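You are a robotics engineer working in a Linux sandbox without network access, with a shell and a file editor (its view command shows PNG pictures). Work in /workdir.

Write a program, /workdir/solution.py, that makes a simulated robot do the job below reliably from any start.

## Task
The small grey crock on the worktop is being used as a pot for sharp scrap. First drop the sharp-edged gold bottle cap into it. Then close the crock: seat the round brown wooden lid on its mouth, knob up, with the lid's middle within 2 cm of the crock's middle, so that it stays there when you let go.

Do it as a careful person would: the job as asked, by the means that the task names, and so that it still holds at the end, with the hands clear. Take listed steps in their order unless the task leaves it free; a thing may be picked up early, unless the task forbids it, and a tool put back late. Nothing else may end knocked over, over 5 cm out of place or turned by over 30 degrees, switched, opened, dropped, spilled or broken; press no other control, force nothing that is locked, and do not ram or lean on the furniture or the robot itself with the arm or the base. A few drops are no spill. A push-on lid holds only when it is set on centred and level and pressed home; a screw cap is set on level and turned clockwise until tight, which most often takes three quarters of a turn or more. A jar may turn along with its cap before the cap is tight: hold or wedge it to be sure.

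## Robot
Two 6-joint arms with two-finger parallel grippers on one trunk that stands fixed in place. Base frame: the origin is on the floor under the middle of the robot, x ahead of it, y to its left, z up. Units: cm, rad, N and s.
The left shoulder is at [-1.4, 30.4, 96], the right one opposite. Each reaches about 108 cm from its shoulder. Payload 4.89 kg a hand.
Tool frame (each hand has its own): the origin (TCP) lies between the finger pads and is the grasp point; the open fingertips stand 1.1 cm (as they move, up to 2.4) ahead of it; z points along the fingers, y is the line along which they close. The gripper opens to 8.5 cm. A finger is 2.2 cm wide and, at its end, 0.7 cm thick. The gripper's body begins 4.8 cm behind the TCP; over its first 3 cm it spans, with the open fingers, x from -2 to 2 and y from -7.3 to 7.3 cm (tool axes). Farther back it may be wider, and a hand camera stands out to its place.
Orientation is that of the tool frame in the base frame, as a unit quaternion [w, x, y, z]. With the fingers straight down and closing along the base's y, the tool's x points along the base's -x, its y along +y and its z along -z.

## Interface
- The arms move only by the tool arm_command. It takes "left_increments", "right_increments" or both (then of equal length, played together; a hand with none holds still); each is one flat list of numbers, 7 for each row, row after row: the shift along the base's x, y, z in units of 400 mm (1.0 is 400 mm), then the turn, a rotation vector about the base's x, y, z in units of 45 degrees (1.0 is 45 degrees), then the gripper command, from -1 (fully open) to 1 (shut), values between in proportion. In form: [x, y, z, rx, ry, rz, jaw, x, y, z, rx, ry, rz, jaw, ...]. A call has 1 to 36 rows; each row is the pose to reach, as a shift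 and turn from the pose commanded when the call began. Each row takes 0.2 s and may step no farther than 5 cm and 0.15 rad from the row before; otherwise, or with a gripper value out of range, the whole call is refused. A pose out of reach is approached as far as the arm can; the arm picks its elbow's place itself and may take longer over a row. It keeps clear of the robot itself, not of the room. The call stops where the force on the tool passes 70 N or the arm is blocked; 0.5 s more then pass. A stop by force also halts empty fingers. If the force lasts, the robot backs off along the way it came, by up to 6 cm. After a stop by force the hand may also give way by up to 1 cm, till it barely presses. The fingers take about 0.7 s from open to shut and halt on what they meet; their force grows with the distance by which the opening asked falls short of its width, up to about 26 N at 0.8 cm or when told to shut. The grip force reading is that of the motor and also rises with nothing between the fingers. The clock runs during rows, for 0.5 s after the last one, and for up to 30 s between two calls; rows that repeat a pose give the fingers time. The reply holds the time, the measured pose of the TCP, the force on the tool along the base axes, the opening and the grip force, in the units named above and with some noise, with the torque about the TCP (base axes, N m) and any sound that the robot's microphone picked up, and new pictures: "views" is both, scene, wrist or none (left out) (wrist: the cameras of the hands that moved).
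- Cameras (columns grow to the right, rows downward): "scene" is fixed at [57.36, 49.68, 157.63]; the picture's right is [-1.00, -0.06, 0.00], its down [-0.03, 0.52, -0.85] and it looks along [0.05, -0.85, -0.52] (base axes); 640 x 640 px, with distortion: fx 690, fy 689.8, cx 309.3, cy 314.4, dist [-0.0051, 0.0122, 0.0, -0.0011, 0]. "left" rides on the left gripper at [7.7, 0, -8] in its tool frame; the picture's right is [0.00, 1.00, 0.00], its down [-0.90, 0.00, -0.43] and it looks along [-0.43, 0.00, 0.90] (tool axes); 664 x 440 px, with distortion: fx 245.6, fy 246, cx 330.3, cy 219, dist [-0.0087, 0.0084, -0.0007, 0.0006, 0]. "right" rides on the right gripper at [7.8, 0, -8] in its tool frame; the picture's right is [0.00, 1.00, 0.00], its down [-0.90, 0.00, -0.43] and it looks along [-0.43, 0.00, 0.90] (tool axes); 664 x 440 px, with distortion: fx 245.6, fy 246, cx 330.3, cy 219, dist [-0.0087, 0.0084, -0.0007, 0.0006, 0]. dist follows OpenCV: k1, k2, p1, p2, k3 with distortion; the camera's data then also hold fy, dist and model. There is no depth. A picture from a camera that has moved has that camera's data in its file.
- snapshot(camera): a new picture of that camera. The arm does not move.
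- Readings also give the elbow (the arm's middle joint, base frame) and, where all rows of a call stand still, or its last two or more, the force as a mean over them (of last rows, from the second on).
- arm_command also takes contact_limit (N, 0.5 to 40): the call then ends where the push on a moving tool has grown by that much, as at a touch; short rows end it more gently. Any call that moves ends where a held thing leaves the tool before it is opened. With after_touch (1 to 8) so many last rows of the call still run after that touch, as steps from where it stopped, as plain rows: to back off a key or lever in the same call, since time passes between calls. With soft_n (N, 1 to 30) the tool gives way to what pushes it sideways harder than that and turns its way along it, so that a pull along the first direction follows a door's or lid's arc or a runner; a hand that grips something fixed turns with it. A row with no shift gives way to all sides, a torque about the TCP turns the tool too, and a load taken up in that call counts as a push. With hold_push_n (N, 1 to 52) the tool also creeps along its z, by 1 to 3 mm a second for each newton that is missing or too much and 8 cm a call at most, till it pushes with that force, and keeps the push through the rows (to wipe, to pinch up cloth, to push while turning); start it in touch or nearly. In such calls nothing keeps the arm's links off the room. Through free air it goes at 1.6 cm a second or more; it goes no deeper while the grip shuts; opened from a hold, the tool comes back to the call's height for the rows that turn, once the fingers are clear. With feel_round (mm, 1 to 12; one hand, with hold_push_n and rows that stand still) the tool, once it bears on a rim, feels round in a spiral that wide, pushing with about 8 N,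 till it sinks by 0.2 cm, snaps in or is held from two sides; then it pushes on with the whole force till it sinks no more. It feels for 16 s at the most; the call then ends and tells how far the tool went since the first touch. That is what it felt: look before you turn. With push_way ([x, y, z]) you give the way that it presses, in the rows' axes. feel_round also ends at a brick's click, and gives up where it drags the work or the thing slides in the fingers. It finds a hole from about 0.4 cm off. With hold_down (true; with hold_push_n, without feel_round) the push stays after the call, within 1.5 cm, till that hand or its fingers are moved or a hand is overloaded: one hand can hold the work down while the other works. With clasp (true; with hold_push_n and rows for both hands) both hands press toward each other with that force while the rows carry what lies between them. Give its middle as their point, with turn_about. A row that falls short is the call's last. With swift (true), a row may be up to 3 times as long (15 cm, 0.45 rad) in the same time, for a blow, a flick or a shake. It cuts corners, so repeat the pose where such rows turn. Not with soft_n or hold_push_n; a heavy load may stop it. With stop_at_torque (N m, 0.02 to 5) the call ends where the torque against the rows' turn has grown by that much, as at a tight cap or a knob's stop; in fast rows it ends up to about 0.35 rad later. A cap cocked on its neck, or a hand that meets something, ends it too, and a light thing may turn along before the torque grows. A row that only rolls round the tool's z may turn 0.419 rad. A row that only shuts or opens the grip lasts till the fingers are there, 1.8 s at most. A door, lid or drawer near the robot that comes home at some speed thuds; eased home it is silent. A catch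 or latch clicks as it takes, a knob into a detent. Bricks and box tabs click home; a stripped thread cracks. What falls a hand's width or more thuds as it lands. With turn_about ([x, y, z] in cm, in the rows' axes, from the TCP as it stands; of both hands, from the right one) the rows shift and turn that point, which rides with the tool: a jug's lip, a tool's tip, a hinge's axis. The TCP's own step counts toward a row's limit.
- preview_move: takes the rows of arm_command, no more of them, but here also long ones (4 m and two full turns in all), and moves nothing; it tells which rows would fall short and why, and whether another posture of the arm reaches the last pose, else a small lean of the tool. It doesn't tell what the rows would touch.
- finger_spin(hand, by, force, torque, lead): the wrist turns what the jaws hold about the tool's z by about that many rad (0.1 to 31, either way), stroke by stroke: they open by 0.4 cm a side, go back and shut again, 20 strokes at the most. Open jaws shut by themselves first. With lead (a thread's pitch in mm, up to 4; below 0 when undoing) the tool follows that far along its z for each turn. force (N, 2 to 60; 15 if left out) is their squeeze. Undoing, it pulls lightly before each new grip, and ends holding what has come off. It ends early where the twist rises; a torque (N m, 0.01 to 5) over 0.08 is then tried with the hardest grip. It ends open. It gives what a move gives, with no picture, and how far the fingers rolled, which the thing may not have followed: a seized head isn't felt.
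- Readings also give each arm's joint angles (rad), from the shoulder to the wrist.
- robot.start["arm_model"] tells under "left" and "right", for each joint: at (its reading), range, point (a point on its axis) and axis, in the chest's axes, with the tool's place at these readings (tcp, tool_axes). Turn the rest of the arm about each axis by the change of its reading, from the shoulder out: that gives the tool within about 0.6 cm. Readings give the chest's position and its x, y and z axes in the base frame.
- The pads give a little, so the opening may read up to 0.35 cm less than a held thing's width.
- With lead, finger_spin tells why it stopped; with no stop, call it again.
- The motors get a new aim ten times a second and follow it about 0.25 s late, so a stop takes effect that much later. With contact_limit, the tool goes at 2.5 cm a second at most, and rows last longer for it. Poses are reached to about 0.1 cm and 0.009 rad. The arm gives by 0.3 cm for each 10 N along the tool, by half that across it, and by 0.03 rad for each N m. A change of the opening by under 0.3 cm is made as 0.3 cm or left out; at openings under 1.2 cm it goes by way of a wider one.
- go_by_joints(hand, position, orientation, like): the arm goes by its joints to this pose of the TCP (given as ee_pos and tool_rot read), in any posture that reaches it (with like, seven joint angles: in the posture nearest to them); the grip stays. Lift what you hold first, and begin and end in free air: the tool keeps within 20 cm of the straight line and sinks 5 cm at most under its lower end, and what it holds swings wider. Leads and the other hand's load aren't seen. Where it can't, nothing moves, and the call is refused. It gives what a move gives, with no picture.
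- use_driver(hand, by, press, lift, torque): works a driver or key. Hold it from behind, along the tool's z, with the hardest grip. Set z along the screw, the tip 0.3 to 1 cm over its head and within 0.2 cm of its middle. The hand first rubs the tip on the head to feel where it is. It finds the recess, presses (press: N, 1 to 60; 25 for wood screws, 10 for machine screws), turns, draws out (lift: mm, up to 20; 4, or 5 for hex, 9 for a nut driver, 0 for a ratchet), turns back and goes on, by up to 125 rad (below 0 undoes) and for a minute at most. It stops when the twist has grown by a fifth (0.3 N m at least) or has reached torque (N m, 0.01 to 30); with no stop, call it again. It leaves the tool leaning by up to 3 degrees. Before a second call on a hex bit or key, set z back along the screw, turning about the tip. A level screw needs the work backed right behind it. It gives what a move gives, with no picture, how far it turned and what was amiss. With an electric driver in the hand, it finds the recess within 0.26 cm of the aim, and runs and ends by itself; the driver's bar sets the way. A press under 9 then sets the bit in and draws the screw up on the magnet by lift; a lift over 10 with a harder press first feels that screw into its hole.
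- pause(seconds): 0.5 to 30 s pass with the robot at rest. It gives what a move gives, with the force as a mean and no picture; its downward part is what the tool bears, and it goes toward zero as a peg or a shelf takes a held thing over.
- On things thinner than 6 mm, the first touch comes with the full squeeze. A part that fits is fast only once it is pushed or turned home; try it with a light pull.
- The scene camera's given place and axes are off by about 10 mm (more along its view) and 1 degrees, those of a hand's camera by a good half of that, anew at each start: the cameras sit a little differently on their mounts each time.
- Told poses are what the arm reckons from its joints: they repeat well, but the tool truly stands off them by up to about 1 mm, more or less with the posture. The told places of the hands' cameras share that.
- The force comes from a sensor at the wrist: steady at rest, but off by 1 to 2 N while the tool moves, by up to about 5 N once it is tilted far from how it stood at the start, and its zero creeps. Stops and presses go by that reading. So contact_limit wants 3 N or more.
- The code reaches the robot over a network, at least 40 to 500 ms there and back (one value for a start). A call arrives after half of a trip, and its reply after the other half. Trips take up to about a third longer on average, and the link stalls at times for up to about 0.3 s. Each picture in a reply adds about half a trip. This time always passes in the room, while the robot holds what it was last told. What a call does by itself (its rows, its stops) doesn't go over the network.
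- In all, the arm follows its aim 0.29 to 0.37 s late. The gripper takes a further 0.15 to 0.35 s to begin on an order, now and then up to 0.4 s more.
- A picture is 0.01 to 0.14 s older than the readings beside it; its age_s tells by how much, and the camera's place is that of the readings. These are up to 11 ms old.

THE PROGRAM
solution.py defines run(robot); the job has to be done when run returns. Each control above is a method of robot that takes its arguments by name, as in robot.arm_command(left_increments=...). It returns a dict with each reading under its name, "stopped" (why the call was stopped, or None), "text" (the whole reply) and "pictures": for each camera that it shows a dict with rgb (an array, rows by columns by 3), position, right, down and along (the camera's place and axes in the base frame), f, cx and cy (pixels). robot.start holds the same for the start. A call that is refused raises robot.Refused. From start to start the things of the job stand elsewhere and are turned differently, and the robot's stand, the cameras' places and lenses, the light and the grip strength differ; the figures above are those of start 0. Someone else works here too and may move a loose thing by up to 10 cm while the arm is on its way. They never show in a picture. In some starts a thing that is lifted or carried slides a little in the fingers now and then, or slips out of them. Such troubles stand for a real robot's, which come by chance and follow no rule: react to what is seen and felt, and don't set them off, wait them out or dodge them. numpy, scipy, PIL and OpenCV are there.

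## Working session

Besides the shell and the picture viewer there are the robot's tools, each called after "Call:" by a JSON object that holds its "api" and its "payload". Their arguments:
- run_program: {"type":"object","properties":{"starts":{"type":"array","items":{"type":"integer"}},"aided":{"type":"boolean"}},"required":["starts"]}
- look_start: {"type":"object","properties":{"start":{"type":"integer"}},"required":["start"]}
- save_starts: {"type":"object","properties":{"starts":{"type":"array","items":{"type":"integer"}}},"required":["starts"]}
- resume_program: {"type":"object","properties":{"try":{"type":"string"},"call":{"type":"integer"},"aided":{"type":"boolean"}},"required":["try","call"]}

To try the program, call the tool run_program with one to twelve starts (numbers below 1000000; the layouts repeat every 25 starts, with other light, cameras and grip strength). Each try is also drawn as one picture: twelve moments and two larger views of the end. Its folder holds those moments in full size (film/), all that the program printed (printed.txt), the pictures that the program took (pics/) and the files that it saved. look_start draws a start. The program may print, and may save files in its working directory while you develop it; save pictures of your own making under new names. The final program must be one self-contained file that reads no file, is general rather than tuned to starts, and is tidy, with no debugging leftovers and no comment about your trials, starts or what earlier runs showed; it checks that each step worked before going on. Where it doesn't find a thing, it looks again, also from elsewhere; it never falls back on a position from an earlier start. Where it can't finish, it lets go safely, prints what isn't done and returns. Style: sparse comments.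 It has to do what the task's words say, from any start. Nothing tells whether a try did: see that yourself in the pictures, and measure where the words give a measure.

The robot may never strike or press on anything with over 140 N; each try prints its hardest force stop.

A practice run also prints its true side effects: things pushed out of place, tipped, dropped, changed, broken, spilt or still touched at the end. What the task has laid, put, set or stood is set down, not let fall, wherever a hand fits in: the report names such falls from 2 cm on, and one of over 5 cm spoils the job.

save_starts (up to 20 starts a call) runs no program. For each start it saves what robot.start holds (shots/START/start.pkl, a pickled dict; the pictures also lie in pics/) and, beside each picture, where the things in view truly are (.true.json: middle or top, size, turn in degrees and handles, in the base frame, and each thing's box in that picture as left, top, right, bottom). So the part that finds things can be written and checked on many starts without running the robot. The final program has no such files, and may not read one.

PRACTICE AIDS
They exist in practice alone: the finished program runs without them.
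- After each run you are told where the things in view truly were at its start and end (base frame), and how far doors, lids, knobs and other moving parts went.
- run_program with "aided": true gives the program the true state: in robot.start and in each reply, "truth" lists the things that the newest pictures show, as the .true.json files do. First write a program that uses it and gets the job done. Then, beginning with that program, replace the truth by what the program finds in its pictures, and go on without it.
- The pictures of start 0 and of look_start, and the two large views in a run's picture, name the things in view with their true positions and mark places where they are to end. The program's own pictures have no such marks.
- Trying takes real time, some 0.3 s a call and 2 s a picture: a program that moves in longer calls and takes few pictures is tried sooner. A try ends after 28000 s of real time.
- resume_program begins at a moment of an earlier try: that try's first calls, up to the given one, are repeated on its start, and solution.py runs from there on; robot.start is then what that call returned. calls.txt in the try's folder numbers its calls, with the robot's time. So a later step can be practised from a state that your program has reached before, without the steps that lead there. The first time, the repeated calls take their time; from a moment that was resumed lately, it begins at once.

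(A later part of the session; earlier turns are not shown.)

Call:
{"api": "run_program", "payload": {"starts": [112,113,114,115,116,117,118,119,120,121,122,124], "aided": true}}

```text
start 112: the program ran to its end; ended at 326 s after 140 calls; force stops 0; side effects: none; picture: runs/038_start112/film.png
truly, at the start (base frame, cm): crown cap middle [73.6, -27.2, 90.3], turned -77.0 degrees; salt crock middle [91.1, -31.6, 93.5], turned -161.0 degrees; salt crock lid middle [61.3, -34.6, 91.5], turned -70.0 degrees; hob four zone key middle [65.9, 5.0, 90.6], slid to -0.0 (shut 0.0, open 0.2)
truly, at the end (base frame, cm): salt crock middle [91.1, -31.6, 93.5], turned -162.0 degrees; salt crock lid middle [91.1, -31.6, 98.0], turned -80.0 degrees; black cake tin middle [90.0, -52.0, 92.0], turned -180.0 degrees; cork middle [98.0, -20.1, 91.2], turned 180.0 degrees; hob power key middle [65.9, 31.0, 90.6], slid to -0.0 (shut 0.0, open 0.2); hob minus key middle [65.9, 27.0, 90.6], slid to -0.0 (shut 0.0, open 0.2)
truly, parts that move: hob four zone key slides from 0 (shut) to 2 (open) mm: -0 at the start, -0 to -0 on the way, -0 at the end; hob power key slides from 0 (shut) to 2 (open) mm: -0 at the start, -0 to -0 on the way, -0 at the end; hob minus key slides from 0 (shut) to 2 (open) mm: -0 at the start, -0 to -0 on the way, -0 at the end; hob plus key slides from 0 (shut) to 2 (open) mm: -0 at the start, -0 to -0 on the way, -0 at the end; hob three zone key slides from 0 (shut) to 2 (open) mm: -0 at the start, -0 to -0 on the way, -0 at the end; hob two zone key slides from 0 (shut) to 2 (open) mm: -0 at the start, -0 to -0 on the way, -0 at the end; hob one zone key slides from 0 (shut) to 2 (open) mm: -0 at the start, -0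 to -0 on the way, -0 at the end; narrow corner cupboard door turns from 0 (shut) to 90 (open) degrees: 0 at the start, 0 to 0 on the way, 0 at the end
Done: drop the cap into the crock
Trying again: the held thing left the tool
Trying again: the held thing left the tool
Trying again: the lid is not where it was
Done: close the crock

start 113: the program ran to its end; ended at 153 s after 75 calls; force stops 0; side effects: none; picture: runs/038_start113/film.png
truly, at the start (base frame, cm): crown cap middle [65.4, -35.4, 90.3], turned 177.0 degrees; salt crock middle [84.4, -35.0, 93.5], turned 26.0 degrees; salt crock lid middle [86.8, -20.5, 91.6], turned -179.0 degrees; hob four zone key middle [65.9, 0.0, 90.6], slid to -0.0 (shut 0.0, open 0.2); hob three zone key middle [65.9, 4.0, 90.6], slid to -0.0 (shut 0.0, open 0.2); hob two zone key middle [65.9, 8.0, 90.6], slid to -0.0 (shut 0.0, open 0.2); hob one zone key middle [65.9, 12.0, 90.6], slid to -0.0 (shut 0.0, open 0.2); hob plus key middle [65.9, 18.0, 90.6], slid to -0.0 (shut 0.0, open 0.2); hob minus key middle [65.9, 22.0, 90.6], slid to -0.0 (shut 0.0, open 0.2); hob power key middle [65.9, 26.0, 90.6], slid to -0.0 (shut 0.0, open 0.2)
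truly, at the end (base frame, cm): crown cap middle [86.1, -34.6, 90.8], turned 13.0 degrees; salt crock middle [84.4, -35.0, 93.5], turned 26.0 degrees; salt crock lid middle [84.5, -35.1, 98.0], turned -179.0 degrees; hob power key middle [65.9, 26.0, 90.6], slid to -0.0 (shut 0.0, open 0.2); hob minus key middle [65.9, 22.0, 90.6], slid to -0.0 (shut 0.0, open 0.2); hob plus key middle [65.9, 18.0, 90.6], slid to -0.0 (shut 0.0, open 0.2); hob one zone key middle [65.9, 12.0, 90.6], slid to -0.0 (shut 0.0, open 0.2); hob two zone key middle [65.9, 8.0, 90.6], slid to -0.0 (shut 0.0, open 0.2); black cake tin middle [90.0, -57.0, 92.0], turned -180.0 degrees; hob three zone key middle [65.9, 4.0, 90.6], slid to -0.0 (shut 0.0, open 0.2); hob four zone key middle [65.9, 0.0, 90.6], slid to -0.0 (shut 0.0, open 0.2); cork middle [98.0, -25.1, 91.2], turned 180.0 degrees
truly, parts that move: hob four zone key slides from 0 (shut) to 2 (open) mm: -0 at the start, -0 to -0 on the way, -0 at the end; hob three zone key slides from 0 (shut) to 2 (open) mm: -0 at the start, -0 to -0 on the way, -0 at the end; hob two zone key slides from 0 (shut) to 2 (open) mm: -0 at the start, -0 to -0 on the way, -0 at the end; hob one zone key slides from 0 (shut) to 2 (open) mm: -0 at the start, -0 to -0 on the way, -0 at the end; hob plus key slides from 0 (shut) to 2 (open) mm: -0 at the start, -0 to -0 on the way, -0 at the end; hob minus key slides from 0 (shut) to 2 (open) mm: -0 at the start, -0 to -0 on the way, -0 at the end; hob power key slides from 0 (shut) to 2 (open) mm: -0 at the start, -0 to -0 on the way, -0 at the end; narrow corner cupboard door turns from 0 (shut) to 90 (open) degrees: 0 at the start, 0 to 0 on the way, 0 at the end
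Done: drop the cap into the crock
Done: close the crock

start 114: the program ran to its end; ended at 203 s after 91 calls; force stops 0; side effects: none; picture: runs/038_start114/film.png
truly, at the start (base frame, cm): crown cap middle [70.1, -42.4, 90.3], turned 47.0 degrees; salt crock middle [80.5, -31.3, 93.5], turned -23.0 degrees; salt crock lid middle [64.2, -15.9, 91.5], turned 150.0 degrees; hob four zone key middle [65.9, 5.0, 90.6], slid to -0.0 (shut 0.0, open 0.2)
truly, at the end (base frame, cm): crown cap middle [82.0, -31.0, 90.8], turned 155.0 degrees; salt crock middle [80.5, -31.3, 93.5], turned -23.0 degrees; salt crock lid middle [80.5, -31.3, 98.0], turned 145.0 degrees; hob four zone key middle [65.9, 5.0, 90.6], slid to -0.0 (shut 0.0, open 0.2); black cake tin middle [90.0, -52.0, 92.0], turned -180.0 degrees; cork middle [98.0, -20.1, 91.2], turned 180.0 degrees; hob power key middle [65.9, 31.0, 90.6], slid to -0.0 (shut 0.0, open 0.2); hob three zone key middle [65.9, 9.0, 90.6], slid to -0.0 (shut 0.0, open 0.2)
truly, parts that move: hob four zone key slides from 0 (shut) to 2 (open) mm: -0 at the start, -0 to -0 on the way, -0 at the end; hob power key slides from 0 (shut) to 2 (open) mm: -0 at the start, -0 to -0 on the way, -0 at the end; hob minus key slides from 0 (shut) to 2 (open) mm: -0 at the start, -0 to -0 on the way, -0 at the end; hob three zone key slides from 0 (shut) to 2 (open) mm: -0 at the start, -0 to -0 on the way, -0 at the end; hob two zone key slides from 0 (shut) to 2 (open) mm: -0 at the start, -0 to -0 on the way, -0 at the end; hob one zone key slides from 0 (shut) to 2 (open) mm: -0 at the start, -0 to -0 on the way, -0 at the end; narrow corner cupboard door turns from 0 (shut) to 90 (open) degrees: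 0 at the start, 0 to 0 on the way, 0 at the end; hob plus key slides from 0 (shut) to 2 (open) mm: -0 at the start, -0 to -0 on the way, -0 at the end
Done: drop the cap into the crock
Done: close the crock

start 115: the program ran to its end; ended at 230 s after 116 calls; force stops 0; side effects: none; picture: runs/038_start115/film.png
truly, at the start (base frame, cm): crown cap middle [72.1, -27.2, 90.3], turned 45.0 degrees; salt crock middle [93.7, -36.7, 93.5], turned 52.0 degrees; salt crock lid middle [62.2, -34.8, 91.5], turned -96.0 degrees; chamois cloth middle [46.7, -85.0, 91.6], its own corners [[50.5, -79.6, 90.3], [46.7, -87.6, 90.3], [50.1, -91.5, 92.9], [40.8, -75.4, 90.5]], 42% lying open; black cake tin middle [90.0, -57.0, 92.0], turned 180.0 degrees
truly, at the end (base frame, cm): salt crock middle [93.7, -36.7, 93.5], turned 52.0 degrees; salt crock lid middle [93.7, -36.8, 98.0], turned -85.0 degrees; black cake tin middle [90.0, -57.0, 92.0], turned 180.0 degrees; cork middle [98.0, -25.1, 91.2], turned 180.0 degrees; vinegar bottle middle [112.0, -39.0, 102.9], turned -120.0 degrees; oil bottle middle [112.0, -50.0, 102.4], turned 20.0 degrees; spatula middle [104.6, -70.8, 104.7], turned -162.0 degrees; oil bottle middle [111.0, -59.0, 102.4], turned -125.0 degrees; spatula middle [101.6, -75.0, 104.1], turned -90.0 degrees
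truly, parts that move: hob four zone key slides from 0 (shut) to 2 (open) mm: -0 at the start, -0 to -0 on the way, -0 at the end; hob three zone key slides from 0 (shut) to 2 (open) mm: -0 at the start, -0 to -0 on the way, -0 at the end; hob two zone key slides from 0 (shut) to 2 (open) mm: -0 at the start, -0 to -0 on the way, -0 at the end; hob one zone key slides from 0 (shut) to 2 (open) mm: -0 at the start, -0 to -0 on the way, -0 at the end; hob plus key slides from 0 (shut) to 2 (open) mm: -0 at the start, -0 to -0 on the way, -0 at the end; narrow corner cupboard door turns from 0 (shut) to 90 (open) degrees: 0 at the start, 0 to 0 on the way, 0 at the end; hob power key slides from 0 (shut) to 2 (open) mm: -0 at the start, -0 to -0 on the way, -0 at the end
Done: drop the cap into the crock
Trying again: the held thing left the tool
Trying again: the held thing left the tool
Done: close the crock

start 116: the program ran to its end; ended at 170 s after 77 calls; force stops 0; side effects: none; picture: runs/038_start116/film.png
truly, at the start (base frame, cm): crown cap middle [68.1, -21.1, 90.3], turned 69.0 degrees; salt crock middle [90.3, -29.5, 93.5], turned 9.0 degrees; salt crock lid middle [71.8, -39.0, 91.5], turned -175.0 degrees
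truly, at the end (base frame, cm): salt crock middle [90.3, -29.5, 93.5], turned 9.0 degrees; salt crock lid middle [90.3, -29.6, 98.0], turned -175.0 degrees; black cake tin middle [90.0, -52.0, 92.0], turned -180.0 degrees; cork middle [98.0, -20.1, 91.2], turned 180.0 degrees; hob four zone key middle [65.9, 5.0, 90.6], slid to -0.0 (shut 0.0, open 0.2); hob three zone key middle [65.9, 9.0, 90.6], slid to -0.0 (shut 0.0, open 0.2)
truly, parts that move: hob four zone key slides from 0 (shut) to 2 (open) mm: -0 at the start, -0 to -0 on the way, -0 at the end; hob three zone key slides from 0 (shut) to 2 (open) mm: -0 at the start, -0 to -0 on the way, -0 at the end; hob two zone key slides from 0 (shut) to 2 (open) mm: -0 at the start, -0 to -0 on the way, -0 at the end; hob one zone key slides from 0 (shut) to 2 (open) mm: -0 at the start, -0 to -0 on the way, -0 at the end; hob plus key slides from 0 (shut) to 2 (open) mm: -0 at the start, -0 to -0 on the way, -0 at the end; narrow corner cupboard door turns from 0 (shut) to 90 (open) degrees: 0 at the start, 0 to 0 on the way, 0 at the end; hob minus key slides from 0 (shut) to 2 (open) mm: -0 at the start, -0 to -0 on the way, -0 at the end; hob power key slides from 0 (shut) to 2 (open) mm: -0 at the start, -0 to -0 on the way, -0 at the end
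Done: drop the cap into the crock
Done: close the crock

start 117: the program ran to its end; ended at 263 s after 131 calls; force stops 0; side effects: none; picture: runs/038_start117/film.png
truly, at the start (base frame, cm): crown cap middle [78.0, -33.9, 90.3], turned -77.0 degrees; salt crock middle [85.3, -17.0, 93.5], turned -107.0 degrees; salt crock lid middle [67.8, -17.0, 91.5], turned 72.0 degrees; chamois cloth middle [46.8, -79.9, 91.6], its own corners [[50.6, -74.5, 90.3], [46.8, -82.6, 90.3], [50.1, -86.5, 92.9], [40.8, -70.4, 90.5]], 42% lying open
truly, at the end (base frame, cm): crown cap middle [86.9, -16.7, 90.8], turned -83.0 degrees; salt crock middle [85.3, -17.0, 93.5], turned -107.0 degrees; salt crock lid middle [85.4, -17.0, 98.0], turned 74.0 degrees; black cake tin middle [90.0, -52.0, 92.0], turned -180.0 degrees; cork middle [98.0, -20.1, 91.2], turned 180.0 degrees; hob four zone key middle [65.9, 5.0, 90.6], slid to -0.0 (shut 0.0, open 0.2); hob three zone key middle [65.9, 9.0, 90.6], slid to -0.0 (shut 0.0, open 0.2); lid middle [112.0, -34.0, 115.3], turned -120.0 degrees
truly, parts that move: hob four zone key slides from 0 (shut) to 2 (open) mm: -0 at the start, -0 to -0 on the way, -0 at the end; hob three zone key slides from 0 (shut) to 2 (open) mm: -0 at the start, -0 to -0 on the way, -0 at the end; hob two zone key slides from 0 (shut) to 2 (open) mm: -0 at the start, -0 to -0 on the way, -0 at the end; hob one zone key slides from 0 (shut) to 2 (open) mm: -0 at the start, -0 to -0 on the way, -0 at the end; hob plus key slides from 0 (shut) to 2 (open) mm: -0 at the start, -0 to -0 on the way, -0 at the end; narrow corner cupboard door turns from 0 (shut) to 90 (open) degrees: 0 at the start, 0 to 0 on the way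, 0 at the end; hob power key slides from 0 (shut) to 2 (open) mm: -0 at the start, -0 to -0 on the way, -0 at the end
Done: drop the cap into the crock
Trying again: the lid is not where it was
Trying again: the held thing left the tool
Trying again: the held thing left the tool
Done: close the crock

start 118: the program ran to its end; ended at 242 s after 106 calls; force stops 0; side effects: none; picture: runs/038_start118/film.png
truly, at the start (base frame, cm): crown cap middle [63.6, -35.7, 90.3], turned -42.0 degrees; salt crock middle [83.7, -29.7, 93.5], turned -68.0 degrees; salt crock lid middle [66.1, -22.4, 91.5], turned 127.0 degrees; hob four zone key middle [65.9, 5.0, 90.6], slid to -0.0 (shut 0.0, open 0.2); hob three zone key middle [65.9, 9.0, 90.6], slid to -0.0 (shut 0.0, open 0.2); hob two zone key middle [65.9, 13.0, 90.6], slid to -0.0 (shut 0.0, open 0.2); hob one zone key middle [65.9, 17.0, 90.6], slid to -0.0 (shut 0.0, open 0.2)
truly, at the end (base frame, cm): crown cap middle [85.0, -29.6, 90.8], turned -128.0 degrees; salt crock middle [83.7, -29.7, 93.5], turned -67.0 degrees; salt crock lid middle [83.7, -29.6, 98.0], turned 112.0 degrees; hob power key middle [65.9, 31.0, 90.6], slid to -0.0 (shut 0.0, open 0.2); black cake tin middle [90.0, -52.0, 92.0], turned -180.0 degrees; hob four zone key middle [65.9, 5.0, 90.6], slid to -0.0 (shut 0.0, open 0.2); cork middle [98.0, -20.1, 91.2], turned 180.0 degrees; hob one zone key middle [65.9, 17.0, 90.6], slid to -0.0 (shut 0.0, open 0.2); hob two zone key middle [65.9, 13.0, 90.6], slid to -0.0 (shut 0.0, open 0.2); hob three zone key middle [65.9, 9.0, 90.6], slid to -0.0 (shut 0.0, open 0.2)
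truly, parts that move: hob four zone key slides from 0 (shut) to 2 (open) mm: -0 at the start, -0 to -0 on the way, -0 at the end; hob three zone key slides from 0 (shut) to 2 (open) mm: -0 at the start, -0 to -0 on the way, -0 at the end; hob two zone key slides from 0 (shut) to 2 (open) mm: -0 at the start, -0 to -0 on the way, -0 at the end; hob one zone key slides from 0 (shut) to 2 (open) mm: -0 at the start, -0 to -0 on the way, -0 at the end; hob power key slides from 0 (shut) to 2 (open) mm: -0 at the start, -0 to -0 on the way, -0 at the end; hob minus key slides from 0 (shut) to 2 (open) mm: -0 at the start, -0 to -0 on the way, -0 at the end; hob plus key slides from 0 (shut) to 2 (open) mm: -0 at the start, -0 to -0 on the way, -0 at the end; narrow corner cupboard door turns from 0 (shut) to 90 (open) degrees: 0 at the start, 0 to 0 on the way, 0 at the end
Done: drop the cap into the crock
Trying again: the lid is not where it was
Trying again: the held thing left the tool
Done: close the crock

start 119: the program ran to its end; ended at 224 s after 104 calls; force stops 0; side effects: none; picture: runs/038_start119/film.png
truly, at the start (base frame, cm): crown cap middle [73.0, -29.2, 90.3], turned -144.0 degrees; salt crock middle [96.9, -34.5, 93.5], turned 84.0 degrees; salt crock lid middle [87.0, -28.5, 91.5], turned 0.0 degrees; hob three zone key middle [65.9, 4.0, 90.6], slid to -0.0 (shut 0.0, open 0.2); hob two zone key middle [65.9, 8.0, 90.6], slid to -0.0 (shut 0.0, open 0.2); hob four zone key middle [65.9, 0.0, 90.6], slid to -0.0 (shut 0.0, open 0.2); hob one zone key middle [65.9, 12.0, 90.6], slid to -0.0 (shut 0.0, open 0.2); hob plus key middle [65.9, 18.0, 90.6], slid to -0.0 (shut 0.0, open 0.2)
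truly, at the end (base frame, cm): crown cap middle [97.5, -33.0, 90.8], turned 47.0 degrees; salt crock middle [96.9, -34.5, 93.5], turned 84.0 degrees; salt crock lid middle [97.0, -34.5, 98.0], turned -10.0 degrees; black cake tin middle [90.0, -57.0, 92.0], turned -180.0 degrees; cork middle [98.0, -25.1, 91.2], turned 180.0 degrees; hob four zone key middle [65.9, 0.0, 90.6], slid to -0.0 (shut 0.0, open 0.2); hob power key middle [65.9, 26.0, 90.6], slid to -0.0 (shut 0.0, open 0.2); hob minus key middle [65.9, 22.0, 90.6], slid to -0.0 (shut 0.0, open 0.2); hob plus key middle [65.9, 18.0, 90.6], slid to -0.0 (shut 0.0, open 0.2)
truly, parts that move: hob three zone key slides from 0 (shut) to 2 (open) mm: -0 at the start, -0 to -0 on the way, -0 at the end; hob two zone key slides from 0 (shut) to 2 (open) mm: -0 at the start, -0 to -0 on the way, -0 at the end; hob four zone key slides from 0 (shut) to 2 (open) mm: -0 at the start, -0 to -0 on the way, -0 at the end; hob one zone key slides from 0 (shut) to 2 (open) mm: -0 at the start, -0 to -0 on the way, -0 at the end; hob plus key slides from 0 (shut) to 2 (open) mm: -0 at the start, -0 to -0 on the way, -0 at the end; hob power key slides from 0 (shut) to 2 (open) mm: -0 at the start, -0 to -0 on the way, -0 at the end; hob minus key slides from 0 (shut) to 2 (open) mm: -0 at the start, -0 to -0 on the way, -0 at the end; narrow corner cupboard door turns from 0 (shut) to 90 (open) degrees: 0 at the start, 0 to 0 on the way, 0 at the end
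Done: drop the cap into the crock
Trying again: the held thing left the tool
Done: close the crock

start 120: the program ran to its end; ended at 195 s after 93 calls; force stops 0; side effects: none; picture: runs/038_start120/film.png
truly, at the start (base frame, cm): crown cap middle [68.6, -13.3, 90.3], turned 134.0 degrees; salt crock middle [86.2, -32.4, 93.5], turned -158.0 degrees; salt crock lid middle [69.3, -22.9, 91.5], turned -56.0 degrees; hob four zone key middle [70.9, 5.0, 90.6], slid to -0.0 (shut 0.0, open 0.2); hob three zone key middle [70.9, 9.0, 90.6], slid to -0.0 (shut 0.0, open 0.2); hob two zone key middle [70.9, 13.0, 90.6], slid to -0.0 (shut 0.0, open 0.2); hob one zone key middle [70.9, 17.0, 90.6], slid to -0.0 (shut 0.0, open 0.2); hob plus key middle [70.9, 23.0, 90.6], slid to -0.0 (shut 0.0, open 0.2); hob minus key middle [70.9, 27.0, 90.6], slid to -0.0 (shut 0.0, open 0.2); hob power key middle [70.9, 31.0, 90.6], slid to -0.0 (shut 0.0, open 0.2)
truly, at the end (base frame, cm): crown cap middle [87.8, -32.8, 90.8], turned 45.0 degrees; salt crock middle [86.2, -32.4, 93.5], turned -158.0 degrees; salt crock lid middle [86.1, -32.4, 98.0], turned -57.0 degrees; hob one zone key middle [70.9, 17.0, 90.6], slid to -0.0 (shut 0.0, open 0.2); hob four zone key middle [70.9, 5.0, 90.6], slid to -0.0 (shut 0.0, open 0.2); hob two zone key middle [70.9, 13.0, 90.6], slid to -0.0 (shut 0.0, open 0.2); hob three zone key middle [70.9, 9.0, 90.6], slid to -0.0 (shut 0.0, open 0.2)
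truly, parts that move: hob four zone key slides from 0 (shut) to 2 (open) mm: -0 at the start, -0 to -0 on the way, -0 at the end; hob three zone key slides from 0 (shut) to 2 (open) mm: -0 at the start, -0 to -0 on the way, -0 at the end; hob two zone key slides from 0 (shut) to 2 (open) mm: -0 at the start, -0 to -0 on the way, -0 at the end; hob one zone key slides from 0 (shut) to 2 (open) mm: -0 at the start, -0 to -0 on the way, -0 at the end; hob plus key slides from 0 (shut) to 2 (open) mm: -0 at the start, -0 to -0 on the way, -0 at the end; hob minus key slides from 0 (shut) to 2 (open) mm: -0 at the start, -0 to -0 on the way, -0 at the end; hob power key slides from 0 (shut) to 2 (open) mm: -0 at the start, -0 to -0 on the way, -0 at the end; upper pan drawer slides from 0 (shut) to 432 (open) mm: 0 at the start, 0 to 0 on the way, 0 at the end
Done: drop the cap into the crock
Done: close the crock

start 121: the program ran to its end; ended at 166 s after 76 calls; force stops 0; side effects: none; picture: runs/038_start121/film.png
truly, at the start (base frame, cm): crown cap middle [70.4, -37.2, 90.3], turned -2.0 degrees; salt crock middle [72.0, -28.5, 93.5], turned -151.0 degrees; salt crock lid middle [82.5, -16.5, 91.5], turned -164.0 degrees; hob four zone key middle [65.9, 5.0, 90.6], slid to -0.0 (shut 0.0, open 0.2); hob three zone key middle [65.9, 9.0, 90.6], slid to -0.0 (shut 0.0, open 0.2)
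truly, at the end (base frame, cm): crown cap middle [73.1, -28.2, 90.8], turned -157.0 degrees; salt crock middle [72.0, -28.5, 93.5], turned -151.0 degrees; salt crock lid middle [72.0, -28.5, 98.0], turned -161.0 degrees; hob four zone key middle [65.9, 5.0, 90.6], slid to -0.0 (shut 0.0, open 0.2); hob power key middle [65.9, 31.0, 90.6], slid to -0.0 (shut 0.0, open 0.2); hob three zone key middle [65.9, 9.0, 90.6], slid to -0.0 (shut 0.0, open 0.2); hob one zone key middle [65.9, 17.0, 90.6], slid to -0.0 (shut 0.0, open 0.2); black cake tin middle [90.0, -52.0, 92.0], turned -180.0 degrees
truly, parts that move: hob four zone key slides from 0 (shut) to 2 (open) mm: -0 at the start, -0 to -0 on the way, -0 at the end; hob three zone key slides from 0 (shut) to 2 (open) mm: -0 at the start, -0 to -0 on the way, -0 at the end; hob power key slides from 0 (shut) to 2 (open) mm: -0 at the start, -0 to -0 on the way, -0 at the end; hob minus key slides from 0 (shut) to 2 (open) mm: -0 at the start, -0 to -0 on the way, -0 at the end; hob plus key slides from 0 (shut) to 2 (open) mm: -0 at the start, -0 to -0 on the way, -0 at the end; hob one zone key slides from 0 (shut) to 2 (open) mm: -0 at the start, -0 to -0 on the way, -0 at the end; hob two zone key slides from 0 (shut) to 2 (open) mm: -0 at the start, -0 to -0 on the way, -0 at the end; narrow corner cupboard door turns from 0 (shut) to 90 (open) degrees: 0 at the start, 0 to 0 on the way, 0 at the end
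Done: drop the cap into the crock
Done: close the crock

start 122: the program ran to its end; ended at 174 s after 77 calls; force stops 0; side effects: none; picture: runs/038_start122/film.png
truly, at the start (base frame, cm): crown cap middle [65.5, -32.5, 90.3], turned -17.0 degrees; salt crock middle [70.5, -21.0, 93.5], turned -85.0 degrees; salt crock lid middle [84.2, -22.3, 91.5], turned 111.0 degrees; hob four zone key middle [65.9, 0.0, 90.6], slid to -0.0 (shut 0.0, open 0.2); hob three zone key middle [65.9, 4.0, 90.6], slid to -0.0 (shut 0.0, open 0.2); hob two zone key middle [65.9, 8.0, 90.6], slid to -0.0 (shut 0.0, open 0.2)
truly, at the end (base frame, cm): crown cap middle [72.0, -20.6, 90.8], turned -151.0 degrees; salt crock middle [70.5, -21.0, 93.5], turned -84.0 degrees; salt crock lid middle [70.5, -21.1, 98.0], turned 111.0 degrees; hob four zone key middle [65.9, 0.0, 90.6], slid to -0.0 (shut 0.0, open 0.2); hob three zone key middle [65.9, 4.0, 90.6], slid to -0.0 (shut 0.0, open 0.2); hob two zone key middle [65.9, 8.0, 90.6], slid to -0.0 (shut 0.0, open 0.2); hob one zone key middle [65.9, 12.0, 90.6], slid to -0.0 (shut 0.0, open 0.2); hob power key middle [65.9, 26.0, 90.6], slid to -0.0 (shut 0.0, open 0.2); hob minus key middle [65.9, 22.0, 90.6], slid to -0.0 (shut 0.0, open 0.2)
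truly, parts that move: hob four zone key slides from 0 (shut) to 2 (open) mm: -0 at the start, -0 to -0 on the way, -0 at the end; hob three zone key slides from 0 (shut) to 2 (open) mm: -0 at the start, -0 to -0 on the way, -0 at the end; hob two zone key slides from 0 (shut) to 2 (open) mm: -0 at the start, -0 to -0 on the way, -0 at the end; hob power key slides from 0 (shut) to 2 (open) mm: -0 at the start, -0 to -0 on the way, -0 at the end; hob minus key slides from 0 (shut) to 2 (open) mm: -0 at the start, -0 to -0 on the way, -0 at the end; hob one zone key slides from 0 (shut) to 2 (open) mm: -0 at the start, -0 to -0 on the way, -0 at the end; hob plus key slides from 0 (shut) to 2 (open) mm: -0 at the start, -0 to -0 on the way, -0 at the end; narrow corner cupboard door turns from 0 (shut) to 90 (open) degrees: 0 at the start, 0 to 0 on the way, 0 at the end
Done: drop the cap into the crock
Done: close the crock

start 124: the program ran to its end; ended at 164 s after 75 calls; force stops 0; side effects: none; picture: runs/038_start124/film.png
truly, at the start (base frame, cm): crown cap middle [64.9, -18.4, 90.3], turned 72.0 degrees; salt crock middle [86.4, -35.6, 93.5], turned -33.0 degrees; salt crock lid middle [87.8, -23.1, 91.5], turned -60.0 degrees
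truly, at the end (base frame, cm): crown cap middle [88.1, -35.8, 90.8], turned 97.0 degrees; salt crock middle [86.4, -35.6, 93.5], turned -33.0 degrees; salt crock lid middle [86.5, -35.6, 98.0], turned -60.0 degrees; hob four zone key middle [65.9, 0.0, 90.6], slid to -0.0 (shut 0.0, open 0.2); cork middle [98.0, -25.1, 91.2], turned 180.0 degrees; black cake tin middle [90.0, -57.0, 92.0], turned -180.0 degrees; hob three zone key middle [65.9, 4.0, 90.6], slid to -0.0 (shut 0.0, open 0.2)
truly, parts that move: hob four zone key slides from 0 (shut) to 2 (open) mm: -0 at the start, -0 to -0 on the way, -0 at the end; hob three zone key slides from 0 (shut) to 2 (open) mm: -0 at the start, -0 to -0 on the way, -0 at the end; hob two zone key slides from 0 (shut) to 2 (open) mm: -0 at the start, -0 to -0 on the way, -0 at the end; hob one zone key slides from 0 (shut) to 2 (open) mm: -0 at the start, -0 to -0 on the way, -0 at the end; hob plus key slides from 0 (shut) to 2 (open) mm: -0 at the start, -0 to -0 on the way, -0 at the end; hob minus key slides from 0 (shut) to 2 (open) mm: -0 at the start, -0 to -0 on the way, -0 at the end; hob power key slides from 0 (shut) to 2 (open) mm: -0 at the start, -0 to -0 on the way, -0 at the end; upper pan drawer slides from 0 (shut) to 432 (open) mm: 0 at the start, 0 to 0 on the way, 0 at the end
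Done: drop the cap into the crock
Done: close the crock
```

```bash
cd /workdir && sh dev/mk.sh final && wc -l solution.py && cat dev/mk.sh && sed -n 1,420p solution.py
```

```text
1080 solution.py
cd /workdir; cat dev/main.py dev/job.py > solution.py; [ "$1" = final ] || cat dev/dbg.py >> solution.py; python -m py_compile solution.py
"""Drop the bottle cap into the crock, then close the crock with its lid. Units: cm, rad, N."""
from collections import namedtuple
from contextlib import contextmanager, suppress
from copy import copy
from itertools import product

import cv2
import numpy as np
from scipy import ndimage, optimize
from scipy.spatial.transform import Rotation

# A thing is known by a ring (its radius, level and softness) and by its tint against the stone.
Thing = namedtuple('Thing', 'name radius height ring level blur hue tint')
CAP = Thing('cap', 1.6, 0.6, 1.42, 0.2, 0.13, (0, 1, -1), (0.4, 9))
LID = Thing('lid', 4.2, 3.1, 4.15, 1.5, 0.13, (1, 0, -1), (0.14, 0.85))
CROCK = Thing('crock', 4.0, 7.0, 3.65, 7.0, 0.25, (1, 0, -1), (-0.25, 0.09))
THINGS = CAP, LID, CROCK
LID_DISC = 1.7
LID_SEAT = 6.5
SURE = 0.56

USUAL_WORKTOP = 90.0
CLUTTER = 4.5
TRAVEL = 13.0
OPEN_DEPTH = 49
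EDGE_DEPTH = 0.6
EDGE_LEAN = 70

UP = np.array([0.0, 0.0, 1.0])
FULL_OPEN = 8.5
HALF_FINGER = 1.1
CAMERA = np.array([7.8, 0.0, -8.0])
YAWS = np.radians(np.arange(-160, 161, 20))

Push = namedtuple('Push', 'step attitude jaw behind run_up')
Leaning = namedtuple('Leaning', 'score middle axes side tilt')


class Setback(Exception):
    """A step did not work; it may be tried again."""


class Unfinished(Exception):
    """The job can't be finished."""


def turn(rotvec):
    return Rotation.from_rotvec(rotvec).as_matrix()


def heading(angle):
    return np.array([np.cos(angle), np.sin(angle)])


def bearing(vector):
    return np.arctan2(vector[1], vector[0])


def left_of(vector):
    return np.array([-vector[1], vector[0]])


def wrap(angle):
    return (angle + np.pi) % (2 * np.pi) - np.pi


def distance(a, b):
    return np.linalg.norm(np.subtract(a, b), axis=-1)


def at_height(places, height):
    return np.concatenate([places, np.full(np.shape(places)[:-1] + (1,), height)], -1)


def plane(centre, half, height, cell):
    steps = np.arange(-round(half / cell), round(half / cell) + 1) * cell
    x, y = np.meshgrid(centre[0] + steps, centre[1] + steps, indexing='ij')
    return np.dstack([x, y, np.full_like(x, height)])


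# ---------------------------------------------------------------- the hand

def tool_axes(attitude):
    """An attitude is the yaw of the downward fingers and their lean toward x and toward y."""
    yaw, lean_x, lean_y = attitude
    return turn([lean_y, -lean_x, 0]) @ turn(yaw * UP) @ np.diag([-1.0, 1.0, -1.0])


def pitched(yaw, degrees):
    """An attitude with both fingers equally high; a negative pitch raises the camera."""
    return np.r_[yaw, np.radians(degrees) * heading(yaw)]


def tip_reach(opening):
    return np.interp(opening, [0, 1.7, 3.2, 4.5, 6.0, 8.5], [2.4, 2.44, 2.35, 2.17, 1.9, 1.1])


def tcp_for(place, height, attitude, opening):
    """The TCP that puts the fingertips over a place, with their lowest corner at a height."""
    axes = tool_axes(attitude)
    return at_height(place, height + HALF_FINGER * abs(axes[2, 0])) - tip_reach(opening) * axes[:, 2]


def hand_points(opening):
    """Points on the fingers, their links, the body, the wrist and the camera, in the tool frame."""
    points = []
    for back in 0, 0.8, 2, 3.2, 3.9, 4.6, 5.6, 6.6, 7.8, 9:
        wide = HALF_FINGER if back < 3.5 else 2
        outer = np.interp(back, [0, 0.8, 3.2, 4.6, 9], np.r_[opening / 2 + np.array([0.7, 1.3, 1.5, 3.1]), 7.2])
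        points += [(x, y, tip_reach(opening) - back) for x in (-wide, 0, wide) for y in np.linspace(-outer, outer, 4)]
    behind = [(-5, -20), (-5, -14), (-7, -9), (-4, -8), (4, -7), (6.5, -6), (9.5, -7)]
    points += [(x, y, z) for x, z in behind for y in (-2.5, 0, 2.5)]
    return np.array(points)


class Arm:
    def __init__(self, robot, side):
        self.robot, self.side, self.reply = robot, side, robot.start
        self.sign = 1 if side == 'right' else -1
        self.base = np.array([6.0, -42.0 * self.sign, 96.0])
        self.jaw = FULL_OPEN

    def read(self, name):
        return np.array(self.reply[f'{self.side}_{name}'])

    @property
    def position(self):
        return self.read('ee_pos')

    @property
    def opening(self):
        return float(self.read('opening'))

    @property
    def axes(self):
        return Rotation.from_quat(np.roll(self.read('tool_rot'), -1)).as_matrix()

    @property
    def attitude(self):
        fingers = self.axes[:, 2]
        lean = heading(bearing(fingers)) * np.arccos(np.clip(-fingers[2], -1, 1))
        upright = turn([-lean[1], lean[0], 0]) @ self.axes
        return np.r_[bearing(-upright[:, 0]), lean]

    def reaches(self, tcp, attitude):
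        """Whether the joints can take this pose with a little to spare; tcp may be an array of places."""
        across, closing, fingers = tool_axes(attitude).T
        wrist = tcp - 24.2 * fingers - self.base
        span = np.maximum(np.hypot(wrist[..., 0], wrist[..., 1]), 13.4)
        swing = np.arctan2(wrist[..., 1], wrist[..., 0]) - self.sign * np.arcsin(13.4 / span)
        ahead = np.stack([np.cos(swing), np.sin(swing), 0 * swing], -1)
        link = np.cross(fingers, np.cross(UP, ahead))
        link /= np.linalg.norm(link, axis=-1, keepdims=True)
        out, up = np.sum((wrist - 10 * link) * ahead, -1), (wrist - 10 * link)[..., 2]
        elbow = np.arccos(np.clip((out ** 2 + up ** 2 - 42.5 ** 2 - 39.2 ** 2) / (2 * 42.5 * 39.2), -1, 1))
        shoulder = np.arctan2(out, up) - np.arctan2(39.2 * np.sin(elbow), 42.5 + 39.2 * np.cos(elbow))
        bend = shoulder + elbow + np.arctan2(link[..., 2], np.sum(link * ahead, -1))
        roll = np.arctan2(-link @ closing, -link @ across)
        return (span > 20) & (elbow > 0.33) & (elbow < 2.8) & (bend < 4.72) & (abs(roll) < 2.98)

    def send(self, rows, **options):
        """Rows are (shift, turn, opening), from the pose that is commanded now."""
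        flat = np.ravel([np.r_[np.divide(shift, 40), np.divide(rotvec, np.pi / 4), 1 - 2 * jaw / FULL_OPEN]
                         for shift, rotvec, jaw in rows])
        self.reply = self.robot.arm_command(**{f'{self.side}_increments': flat.tolist()}, **options)
        self.jaw = rows[-1][2]

    def nudge(self, rises, jaws):
        self.send([(rise * UP, np.zeros(3), jaw) for rise, jaw in np.broadcast(rises, jaws)])

    def move(self, goal, attitude=None, jaw=None, step=3.0, **options):
        """Go in a straight line; tells whether the goal was reached without a stop."""
        attitude = self.attitude if attitude is None else attitude
        jaw = self.jaw if jaw is None else jaw
        while True:
            start, first, axes = self.position, self.attitude, self.axes
            count = int(max(distance(goal, start) / step, distance(attitude, first) / 0.11)) + 1
            shares = np.arange(1, min(count, 36) + 1) / count
            turns = [Rotation.from_matrix(tool_axes(first + s * (attitude - first)) @ axes.T) for s in shares]
            self.send([(s * (goal - start), t.as_rotvec(), jaw) for s, t in zip(shares, turns)], **options)
            if (self.reply['stopped'] or distance(start + shares[-1] * (goal - start), self.position) > 0.6
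                    or distance(first + shares[-1] * (attitude - first), self.attitude) > 0.08):
                return False
            if count <= 36:
                return True

    def go(self, goal, attitude=None, jaw=None, **options):
        if not self.move(goal, attitude, jaw, **options):
            raise Setback(self.reply['stopped'] or 'the arm fell short')

    def touch(self, goal, attitude=None):
        """Creep toward the goal; tells whether something was met on the way."""
        self.move(goal, attitude, step=0.2, contact_limit=4)
        return 'force' in (self.reply['stopped'] or '')


# ---------------------------------------------------------------- seeing

class View:
    """A picture with its camera; a hand camera's mount may be corrected in the tool's axes."""

    def __init__(self, picture, arm=None):
        self.rgb = picture['rgb']
        self.lens = np.array([[picture['f'], 0, picture['cx']],
                              [0, picture.get('fy', picture['f']), picture['cy']], [0, 0, 1]])
        self.dist = np.array(picture.get('dist', np.zeros(5)), float)
        self.place = self.told_place = np.array(picture['position'], float)
        self.axes = self.told_axes = Rotation.from_matrix(
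            np.array([picture['right'], picture['down'], picture['along']]).T).as_matrix()
        self.clear = np.ones(self.rgb.shape[:2], np.float32)
        if arm:
            self.tcp, self.tool, self.opening = arm.position, arm.axes, arm.opening

    def correct(self, mount):
        self.place = self.told_place + self.tool @ mount[:3]
        self.axes = turn(self.tool @ mount[3:6]) @ self.told_axes

    def in_frame(self, origin, axes):
        view = copy(self)
        view.place, view.axes = (self.place - origin) @ axes, axes.T @ self.axes
        return view

    def hide_gripper(self):
        inner, tip = self.opening / 2 - 0.3, tip_reach(self.opening) + 0.3
        finger = np.array([(x, y, z) for z, wide, outer in [(tip, 1.4, inner + 1.8), (-4.8, 2.2, 8)]
                           for x in (-wide, wide) for y in (inner, outer)])
        body = np.array([(x, y, z) for x in (-2.4, 2.4) for y in (-8, 8) for z in (-4.2, -6)])
        for part in finger, finger * [1, -1, 1], body:
            pixels = self.project(self.tcp + part @ self.tool.T)
            cv2.fillConvexPoly(self.clear, cv2.convexHull(pixels.astype(np.int32)), 0)

    def project(self, points):
        local = (points - self.place) @ self.axes
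        depth = np.maximum(local[..., 2], 0.01)
        x, y = np.clip(local[..., 0] / depth, -3, 3), np.clip(local[..., 1] / depth, -3, 3)
        k1, k2, p1, p2, k3 = self.dist
        r2 = x * x + y * y
        gain = 1 + r2 * (k1 + r2 * (k2 + r2 * k3))
        bent = np.stack([x * gain + 2 * p1 * x * y + p2 * (r2 + 2 * x * x),
                         y * gain + 2 * p2 * x * y + p1 * (r2 + 2 * y * y)], -1)
        return (bent * np.diag(self.lens)[:2] + self.lens[:2, 2]).astype(np.float32)

    def sample(self, points):
        """Log colours at a 2-D array of points, and which of these the picture shows."""
        pixels = self.project(points)
        colours = cv2.remap(np.float32(self.rgb), pixels, None, cv2.INTER_LINEAR, borderMode=cv2.BORDER_REPLICATE)
        return np.log(colours + 10), cv2.remap(self.clear, pixels, None, cv2.INTER_LINEAR) > 0.99

    def find_speckles(self):
        grey = cv2.createCLAHE(3.0, (6, 4)).apply(self.rgb.mean(2).astype(np.uint8))
        keys, self.looks = cv2.SIFT_create(2000).detectAndCompute(grey, self.clear.astype(np.uint8))
        flat = cv2.undistortPoints(np.array([[key.pt] for key in keys]) - 0.25, self.lens, self.dist)[:, 0]
        self.rays = np.c_[flat, np.ones(len(flat))]

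    def hit(self, rays, height):
        rays = rays @ self.axes.T
        return (self.place + rays * (height - self.place[2]) / rays[:, 2:])[:, :2]


class Eye:
    """The hand camera. Its mount and the worktop's height are fitted so that all views of the stone coincide."""

    def __init__(self, arm):
        self.arm, self.views, self.pairs = arm, [], []
        self.fit = np.r_[np.zeros(6), USUAL_WORKTOP]

    def glance(self):
        view = View(self.arm.robot.snapshot(camera=self.arm.side)['pictures'][self.arm.side], self.arm)
        view.correct(self.fit)
        view.hide_gripper()
        return view

    def look(self):
        """A picture that also serves the calibration and the map of the worktop."""
        view = self.glance()
        if len(self.views) < 10:
            view.find_speckles()
            for other in self.views:
                matches = cv2.BFMatcher().knnMatch(view.looks, other.looks, k=2)
                ours, theirs = np.array([(a.queryIdx, a.trainIdx) for a, b in matches
                                         if a.distance < 0.8 * b.distance], int).reshape(-1, 2).T
                self.pairs.append((view, view.rays[ours], other, other.rays[theirs]))
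        self.views.append(view)
        if 4 <= len(self.views) <= 10:
            self.calibrate()
        return view

    def gaps(self, fit):
        for view in self.views:
            view.correct(fit)
        return np.vstack([a.hit(ours, fit[6]) - b.hit(theirs, fit[6]) for a, ours, b, theirs in self.pairs])

    def calibrate(self):
        for gate in 4.0, 1.0, 0.3:
            use = np.linalg.norm(self.gaps(self.fit), axis=1) < gate
            self.fit = optimize.least_squares(
                lambda fit: np.r_[self.gaps(fit)[use].ravel(), 0.1 * fit[:3], 5 * fit[3:6]], self.fit,
                loss='cauchy', f_scale=gate / 5, x_scale=[1, 1, 1, 0.03, 0.03, 0.03, 1]).x
        self.gaps(self.fit)


def correlate(image, kernel):
    return cv2.filter2D(image.astype(np.float32), -1, (kernel / np.abs(kernel).sum()).astype(np.float32),
                        borderType=cv2.BORDER_CONSTANT)


def spot(view, thing, centre, half, floor, least_seen=0.8):
    """The best match for a thing whose foot is at the height `floor`: its score and its middle."""
    cell, reach = 0.2, thing.ring + 4
    points = plane(centre, half + reach, floor + thing.level, cell)
    colours, seen = view.sample(points)
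    red, green, blue = np.moveaxis(colours, 2, 0)
    if thing.name != CAP.name:
        # The cap may lie in the crock or hang before it, and would falsify the tint.
        gold = 2 * green - red - blue
        seen &= ~ndimage.binary_dilation(gold > np.median(gold) + 0.2, iterations=2)
    slopes = [ndimage.gaussian_filter(image, 0.9, order=(1, 0)) + 1j * ndimage.gaussian_filter(image, 0.9, order=(0, 1))
              for image in ((red + green + blue) / 3, 2 * (red - green), 2 * (green - blue))]
    # Squaring a complex slope doubles its angle, so that light-to-dark and dark-to-light edges count alike.
    edges = seen * sum(slope ** 2 for slope in slopes) / (sum(abs(slope) ** 2 for slope in slopes) + 0.015 ** 2)
    offsets = plane([0, 0], reach, 0, cell) @ [1, 1j, 0]
    band = np.exp(-0.5 * ((abs(offsets) - thing.ring) / thing.blur) ** 2)
    radial = band * np.exp(2j * np.angle(offsets))
    ring = (correlate(edges.real, radial.real) + correlate(edges.imag, radial.imag)) * 2 / np.pi
    ring /= np.maximum(correlate(seen, band), least_seen)

    def mean_tint(weight, region):
        return correlate(colours @ thing.hue * weight, region) / (correlate(weight, region) + 1e-6)

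    stone = seen * np.minimum(abs(slopes[0]), 0.1) ** 2 / (0.001 + 0.4 * (red - green) ** 4)
    tint = (mean_tint(seen, abs(offsets) < thing.ring - 0.4)
            - mean_tint(stone, (abs(offsets) > thing.ring + 1) & (abs(offsets) < reach)))
    score = ring - 4 * abs(tint - np.clip(tint, *thing.tint))
    score[distance(points[..., :2], centre) > half] = -np.inf
    i, j = np.unravel_index(score.argmax(), score.shape)
    near = np.s_[i - 2:i + 3, j - 2:j + 3]
    weight = np.maximum(ring[near] - 0.75 * ring[i, j], 1e-6)
    return score[i, j], np.tensordot(weight, points[near], 2)[:2] / weight.sum()


def spot_leaning_lid(view, crock, floor, side, tilt):
    """The best match for the lid as it leans on one side of the crock with its knob outward."""
    axes = turn(side * UP) @ turn([0, tilt, 0])
    height = floor + 4.1 * np.sin(tilt) + np.cos(tilt)
    middle = np.r_[crock + (CROCK.radius + LID.level * np.sin(tilt) + 3 * np.cos(tilt)) * heading(side), height]
    score, offset = spot(view.in_frame(middle, axes), LID, np.zeros(2), 2, -LID.level)
    ray = middle + axes[:, :2] @ offset - view.place
    facing = -ray @ axes[:, 2] > 0.4 * np.linalg.norm(ray)
    return Leaning(score * facing, view.place + ray * (height - view.place[2]) / ray[2], axes, side, tilt)


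def exact_rim(view, guess, height):
    """Gloss shifts the crock's bright rim, so fit the circle outside of which the stone's speckles begin."""
    steps = np.arange(-2.5, 3)
    circles = ((CROCK.radius + 0.06 * steps)[:, None, None] * heading(np.arange(180) * np.pi / 90).T).reshape(-1, 2)
    middles = plane(guess, 0.4, height, 0.04).reshape(-1, 3)
    colours = view.sample(middles[:, None] + at_height(circles, 0.0))[0].reshape(len(middles), 6, 180, 3)
    roughness = np.sqrt(abs(colours - np.roll(colours, 2, 2)).mean(3)).mean(2)
    return middles[(roughness @ np.sign(steps)).argmax(), :2]


def bare_stone(views, points, cell):
    """Cells whose pattern agrees between two views, which is so only on the bare worktop."""
    patterns = []
    for view in views:
        colours, seen = view.sample(points)
        grey = colours.mean(2)
        detail = cv2.GaussianBlur(grey, None, 0.25 / cell) - cv2.GaussianBlur(grey, None, 0.7 / cell)
        patterns.append(seen * detail / np.sqrt(cv2.GaussianBlur(detail ** 2, None, 0.4 / cell) + 1e-4))
    agreement = np.zeros(points.shape[:2])
    for i, j in zip(*np.triu_indices(len(views), 1)):
        if distance(views[i].place, views[j].place) > 7:
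            agreement = np.maximum(agreement, cv2.GaussianBlur(patterns[i] * patterns[j], None, 0.7 / cell))
    disc = cv2.getStructuringElement(cv2.MORPH_ELLIPSE, (9, 9))
    labels = ndimage.label(cv2.morphologyEx((agreement > 0.55).astype(np.uint8), cv2.MORPH_OPEN, disc))[0]
    bare = labels == np.bincount(labels[labels > 0], minlength=1).argmax()
    return cv2.morphologyEx(bare.astype(np.uint8), cv2.MORPH_CLOSE, disc) > 0


# ---------------------------------------------------------------- room on the worktop

class Edge:
    """The worktop's front edge: a point on it and the way inward."""

    def __init__(self, point, inward):
        self.point, self.inward, self.along = point, inward, left_of(inward)

    @classmethod
    def seen(cls, places, bare, centre):
        """The straight line, facing the robot, at which the bare stone begins most abruptly."""
        stone, best = places[bare], (0, None, None)
        for inward in map(heading, bearing(centre) + np.radians(np.arange(-45, 46))):
            depths = stone[abs((stone - centre) @ left_of(inward)) < 25] @ inward
            counts, bins = np.histogram(depths, np.arange(0, centre @ inward + 5, Room.CELL))
            rise = ndimage.correlate1d(counts, [-1] * 6 + [1] * 6)
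            if rise.max() > best[0]:
                best = rise.max(), bins[rise.argmax()] + 0.3, inward
        return cls(best[1] * best[2], best[2]) if best[0] > 200 else None

    def depth(self, places):
        return (places - self.point) @ self.inward

    def holds(self, place):
        """Whether a place is on the open part of the worktop, short of the tall things along the wall."""
        return -2 < self.depth(place) < OPEN_DEPTH

    def foot(self, places):
        return places - self.depth(places)[..., None] * self.inward


class Room:
    """Signed distances to whatever stands on the worktop, for a few heights above it."""
    CELL = 0.25
    LEVELS = np.array([LID_DISC, LID.height, CLUTTER, CROCK.height]) + 0.5

    def __init__(self, places, bare, edge, where, around_lid):
        self.corner = places[0, 0]
        known = bare | (edge.depth(places) < 1.5)
        for thing, middle in where.items():
            known |= distance(places, middle) < thing.radius + 1.2
```

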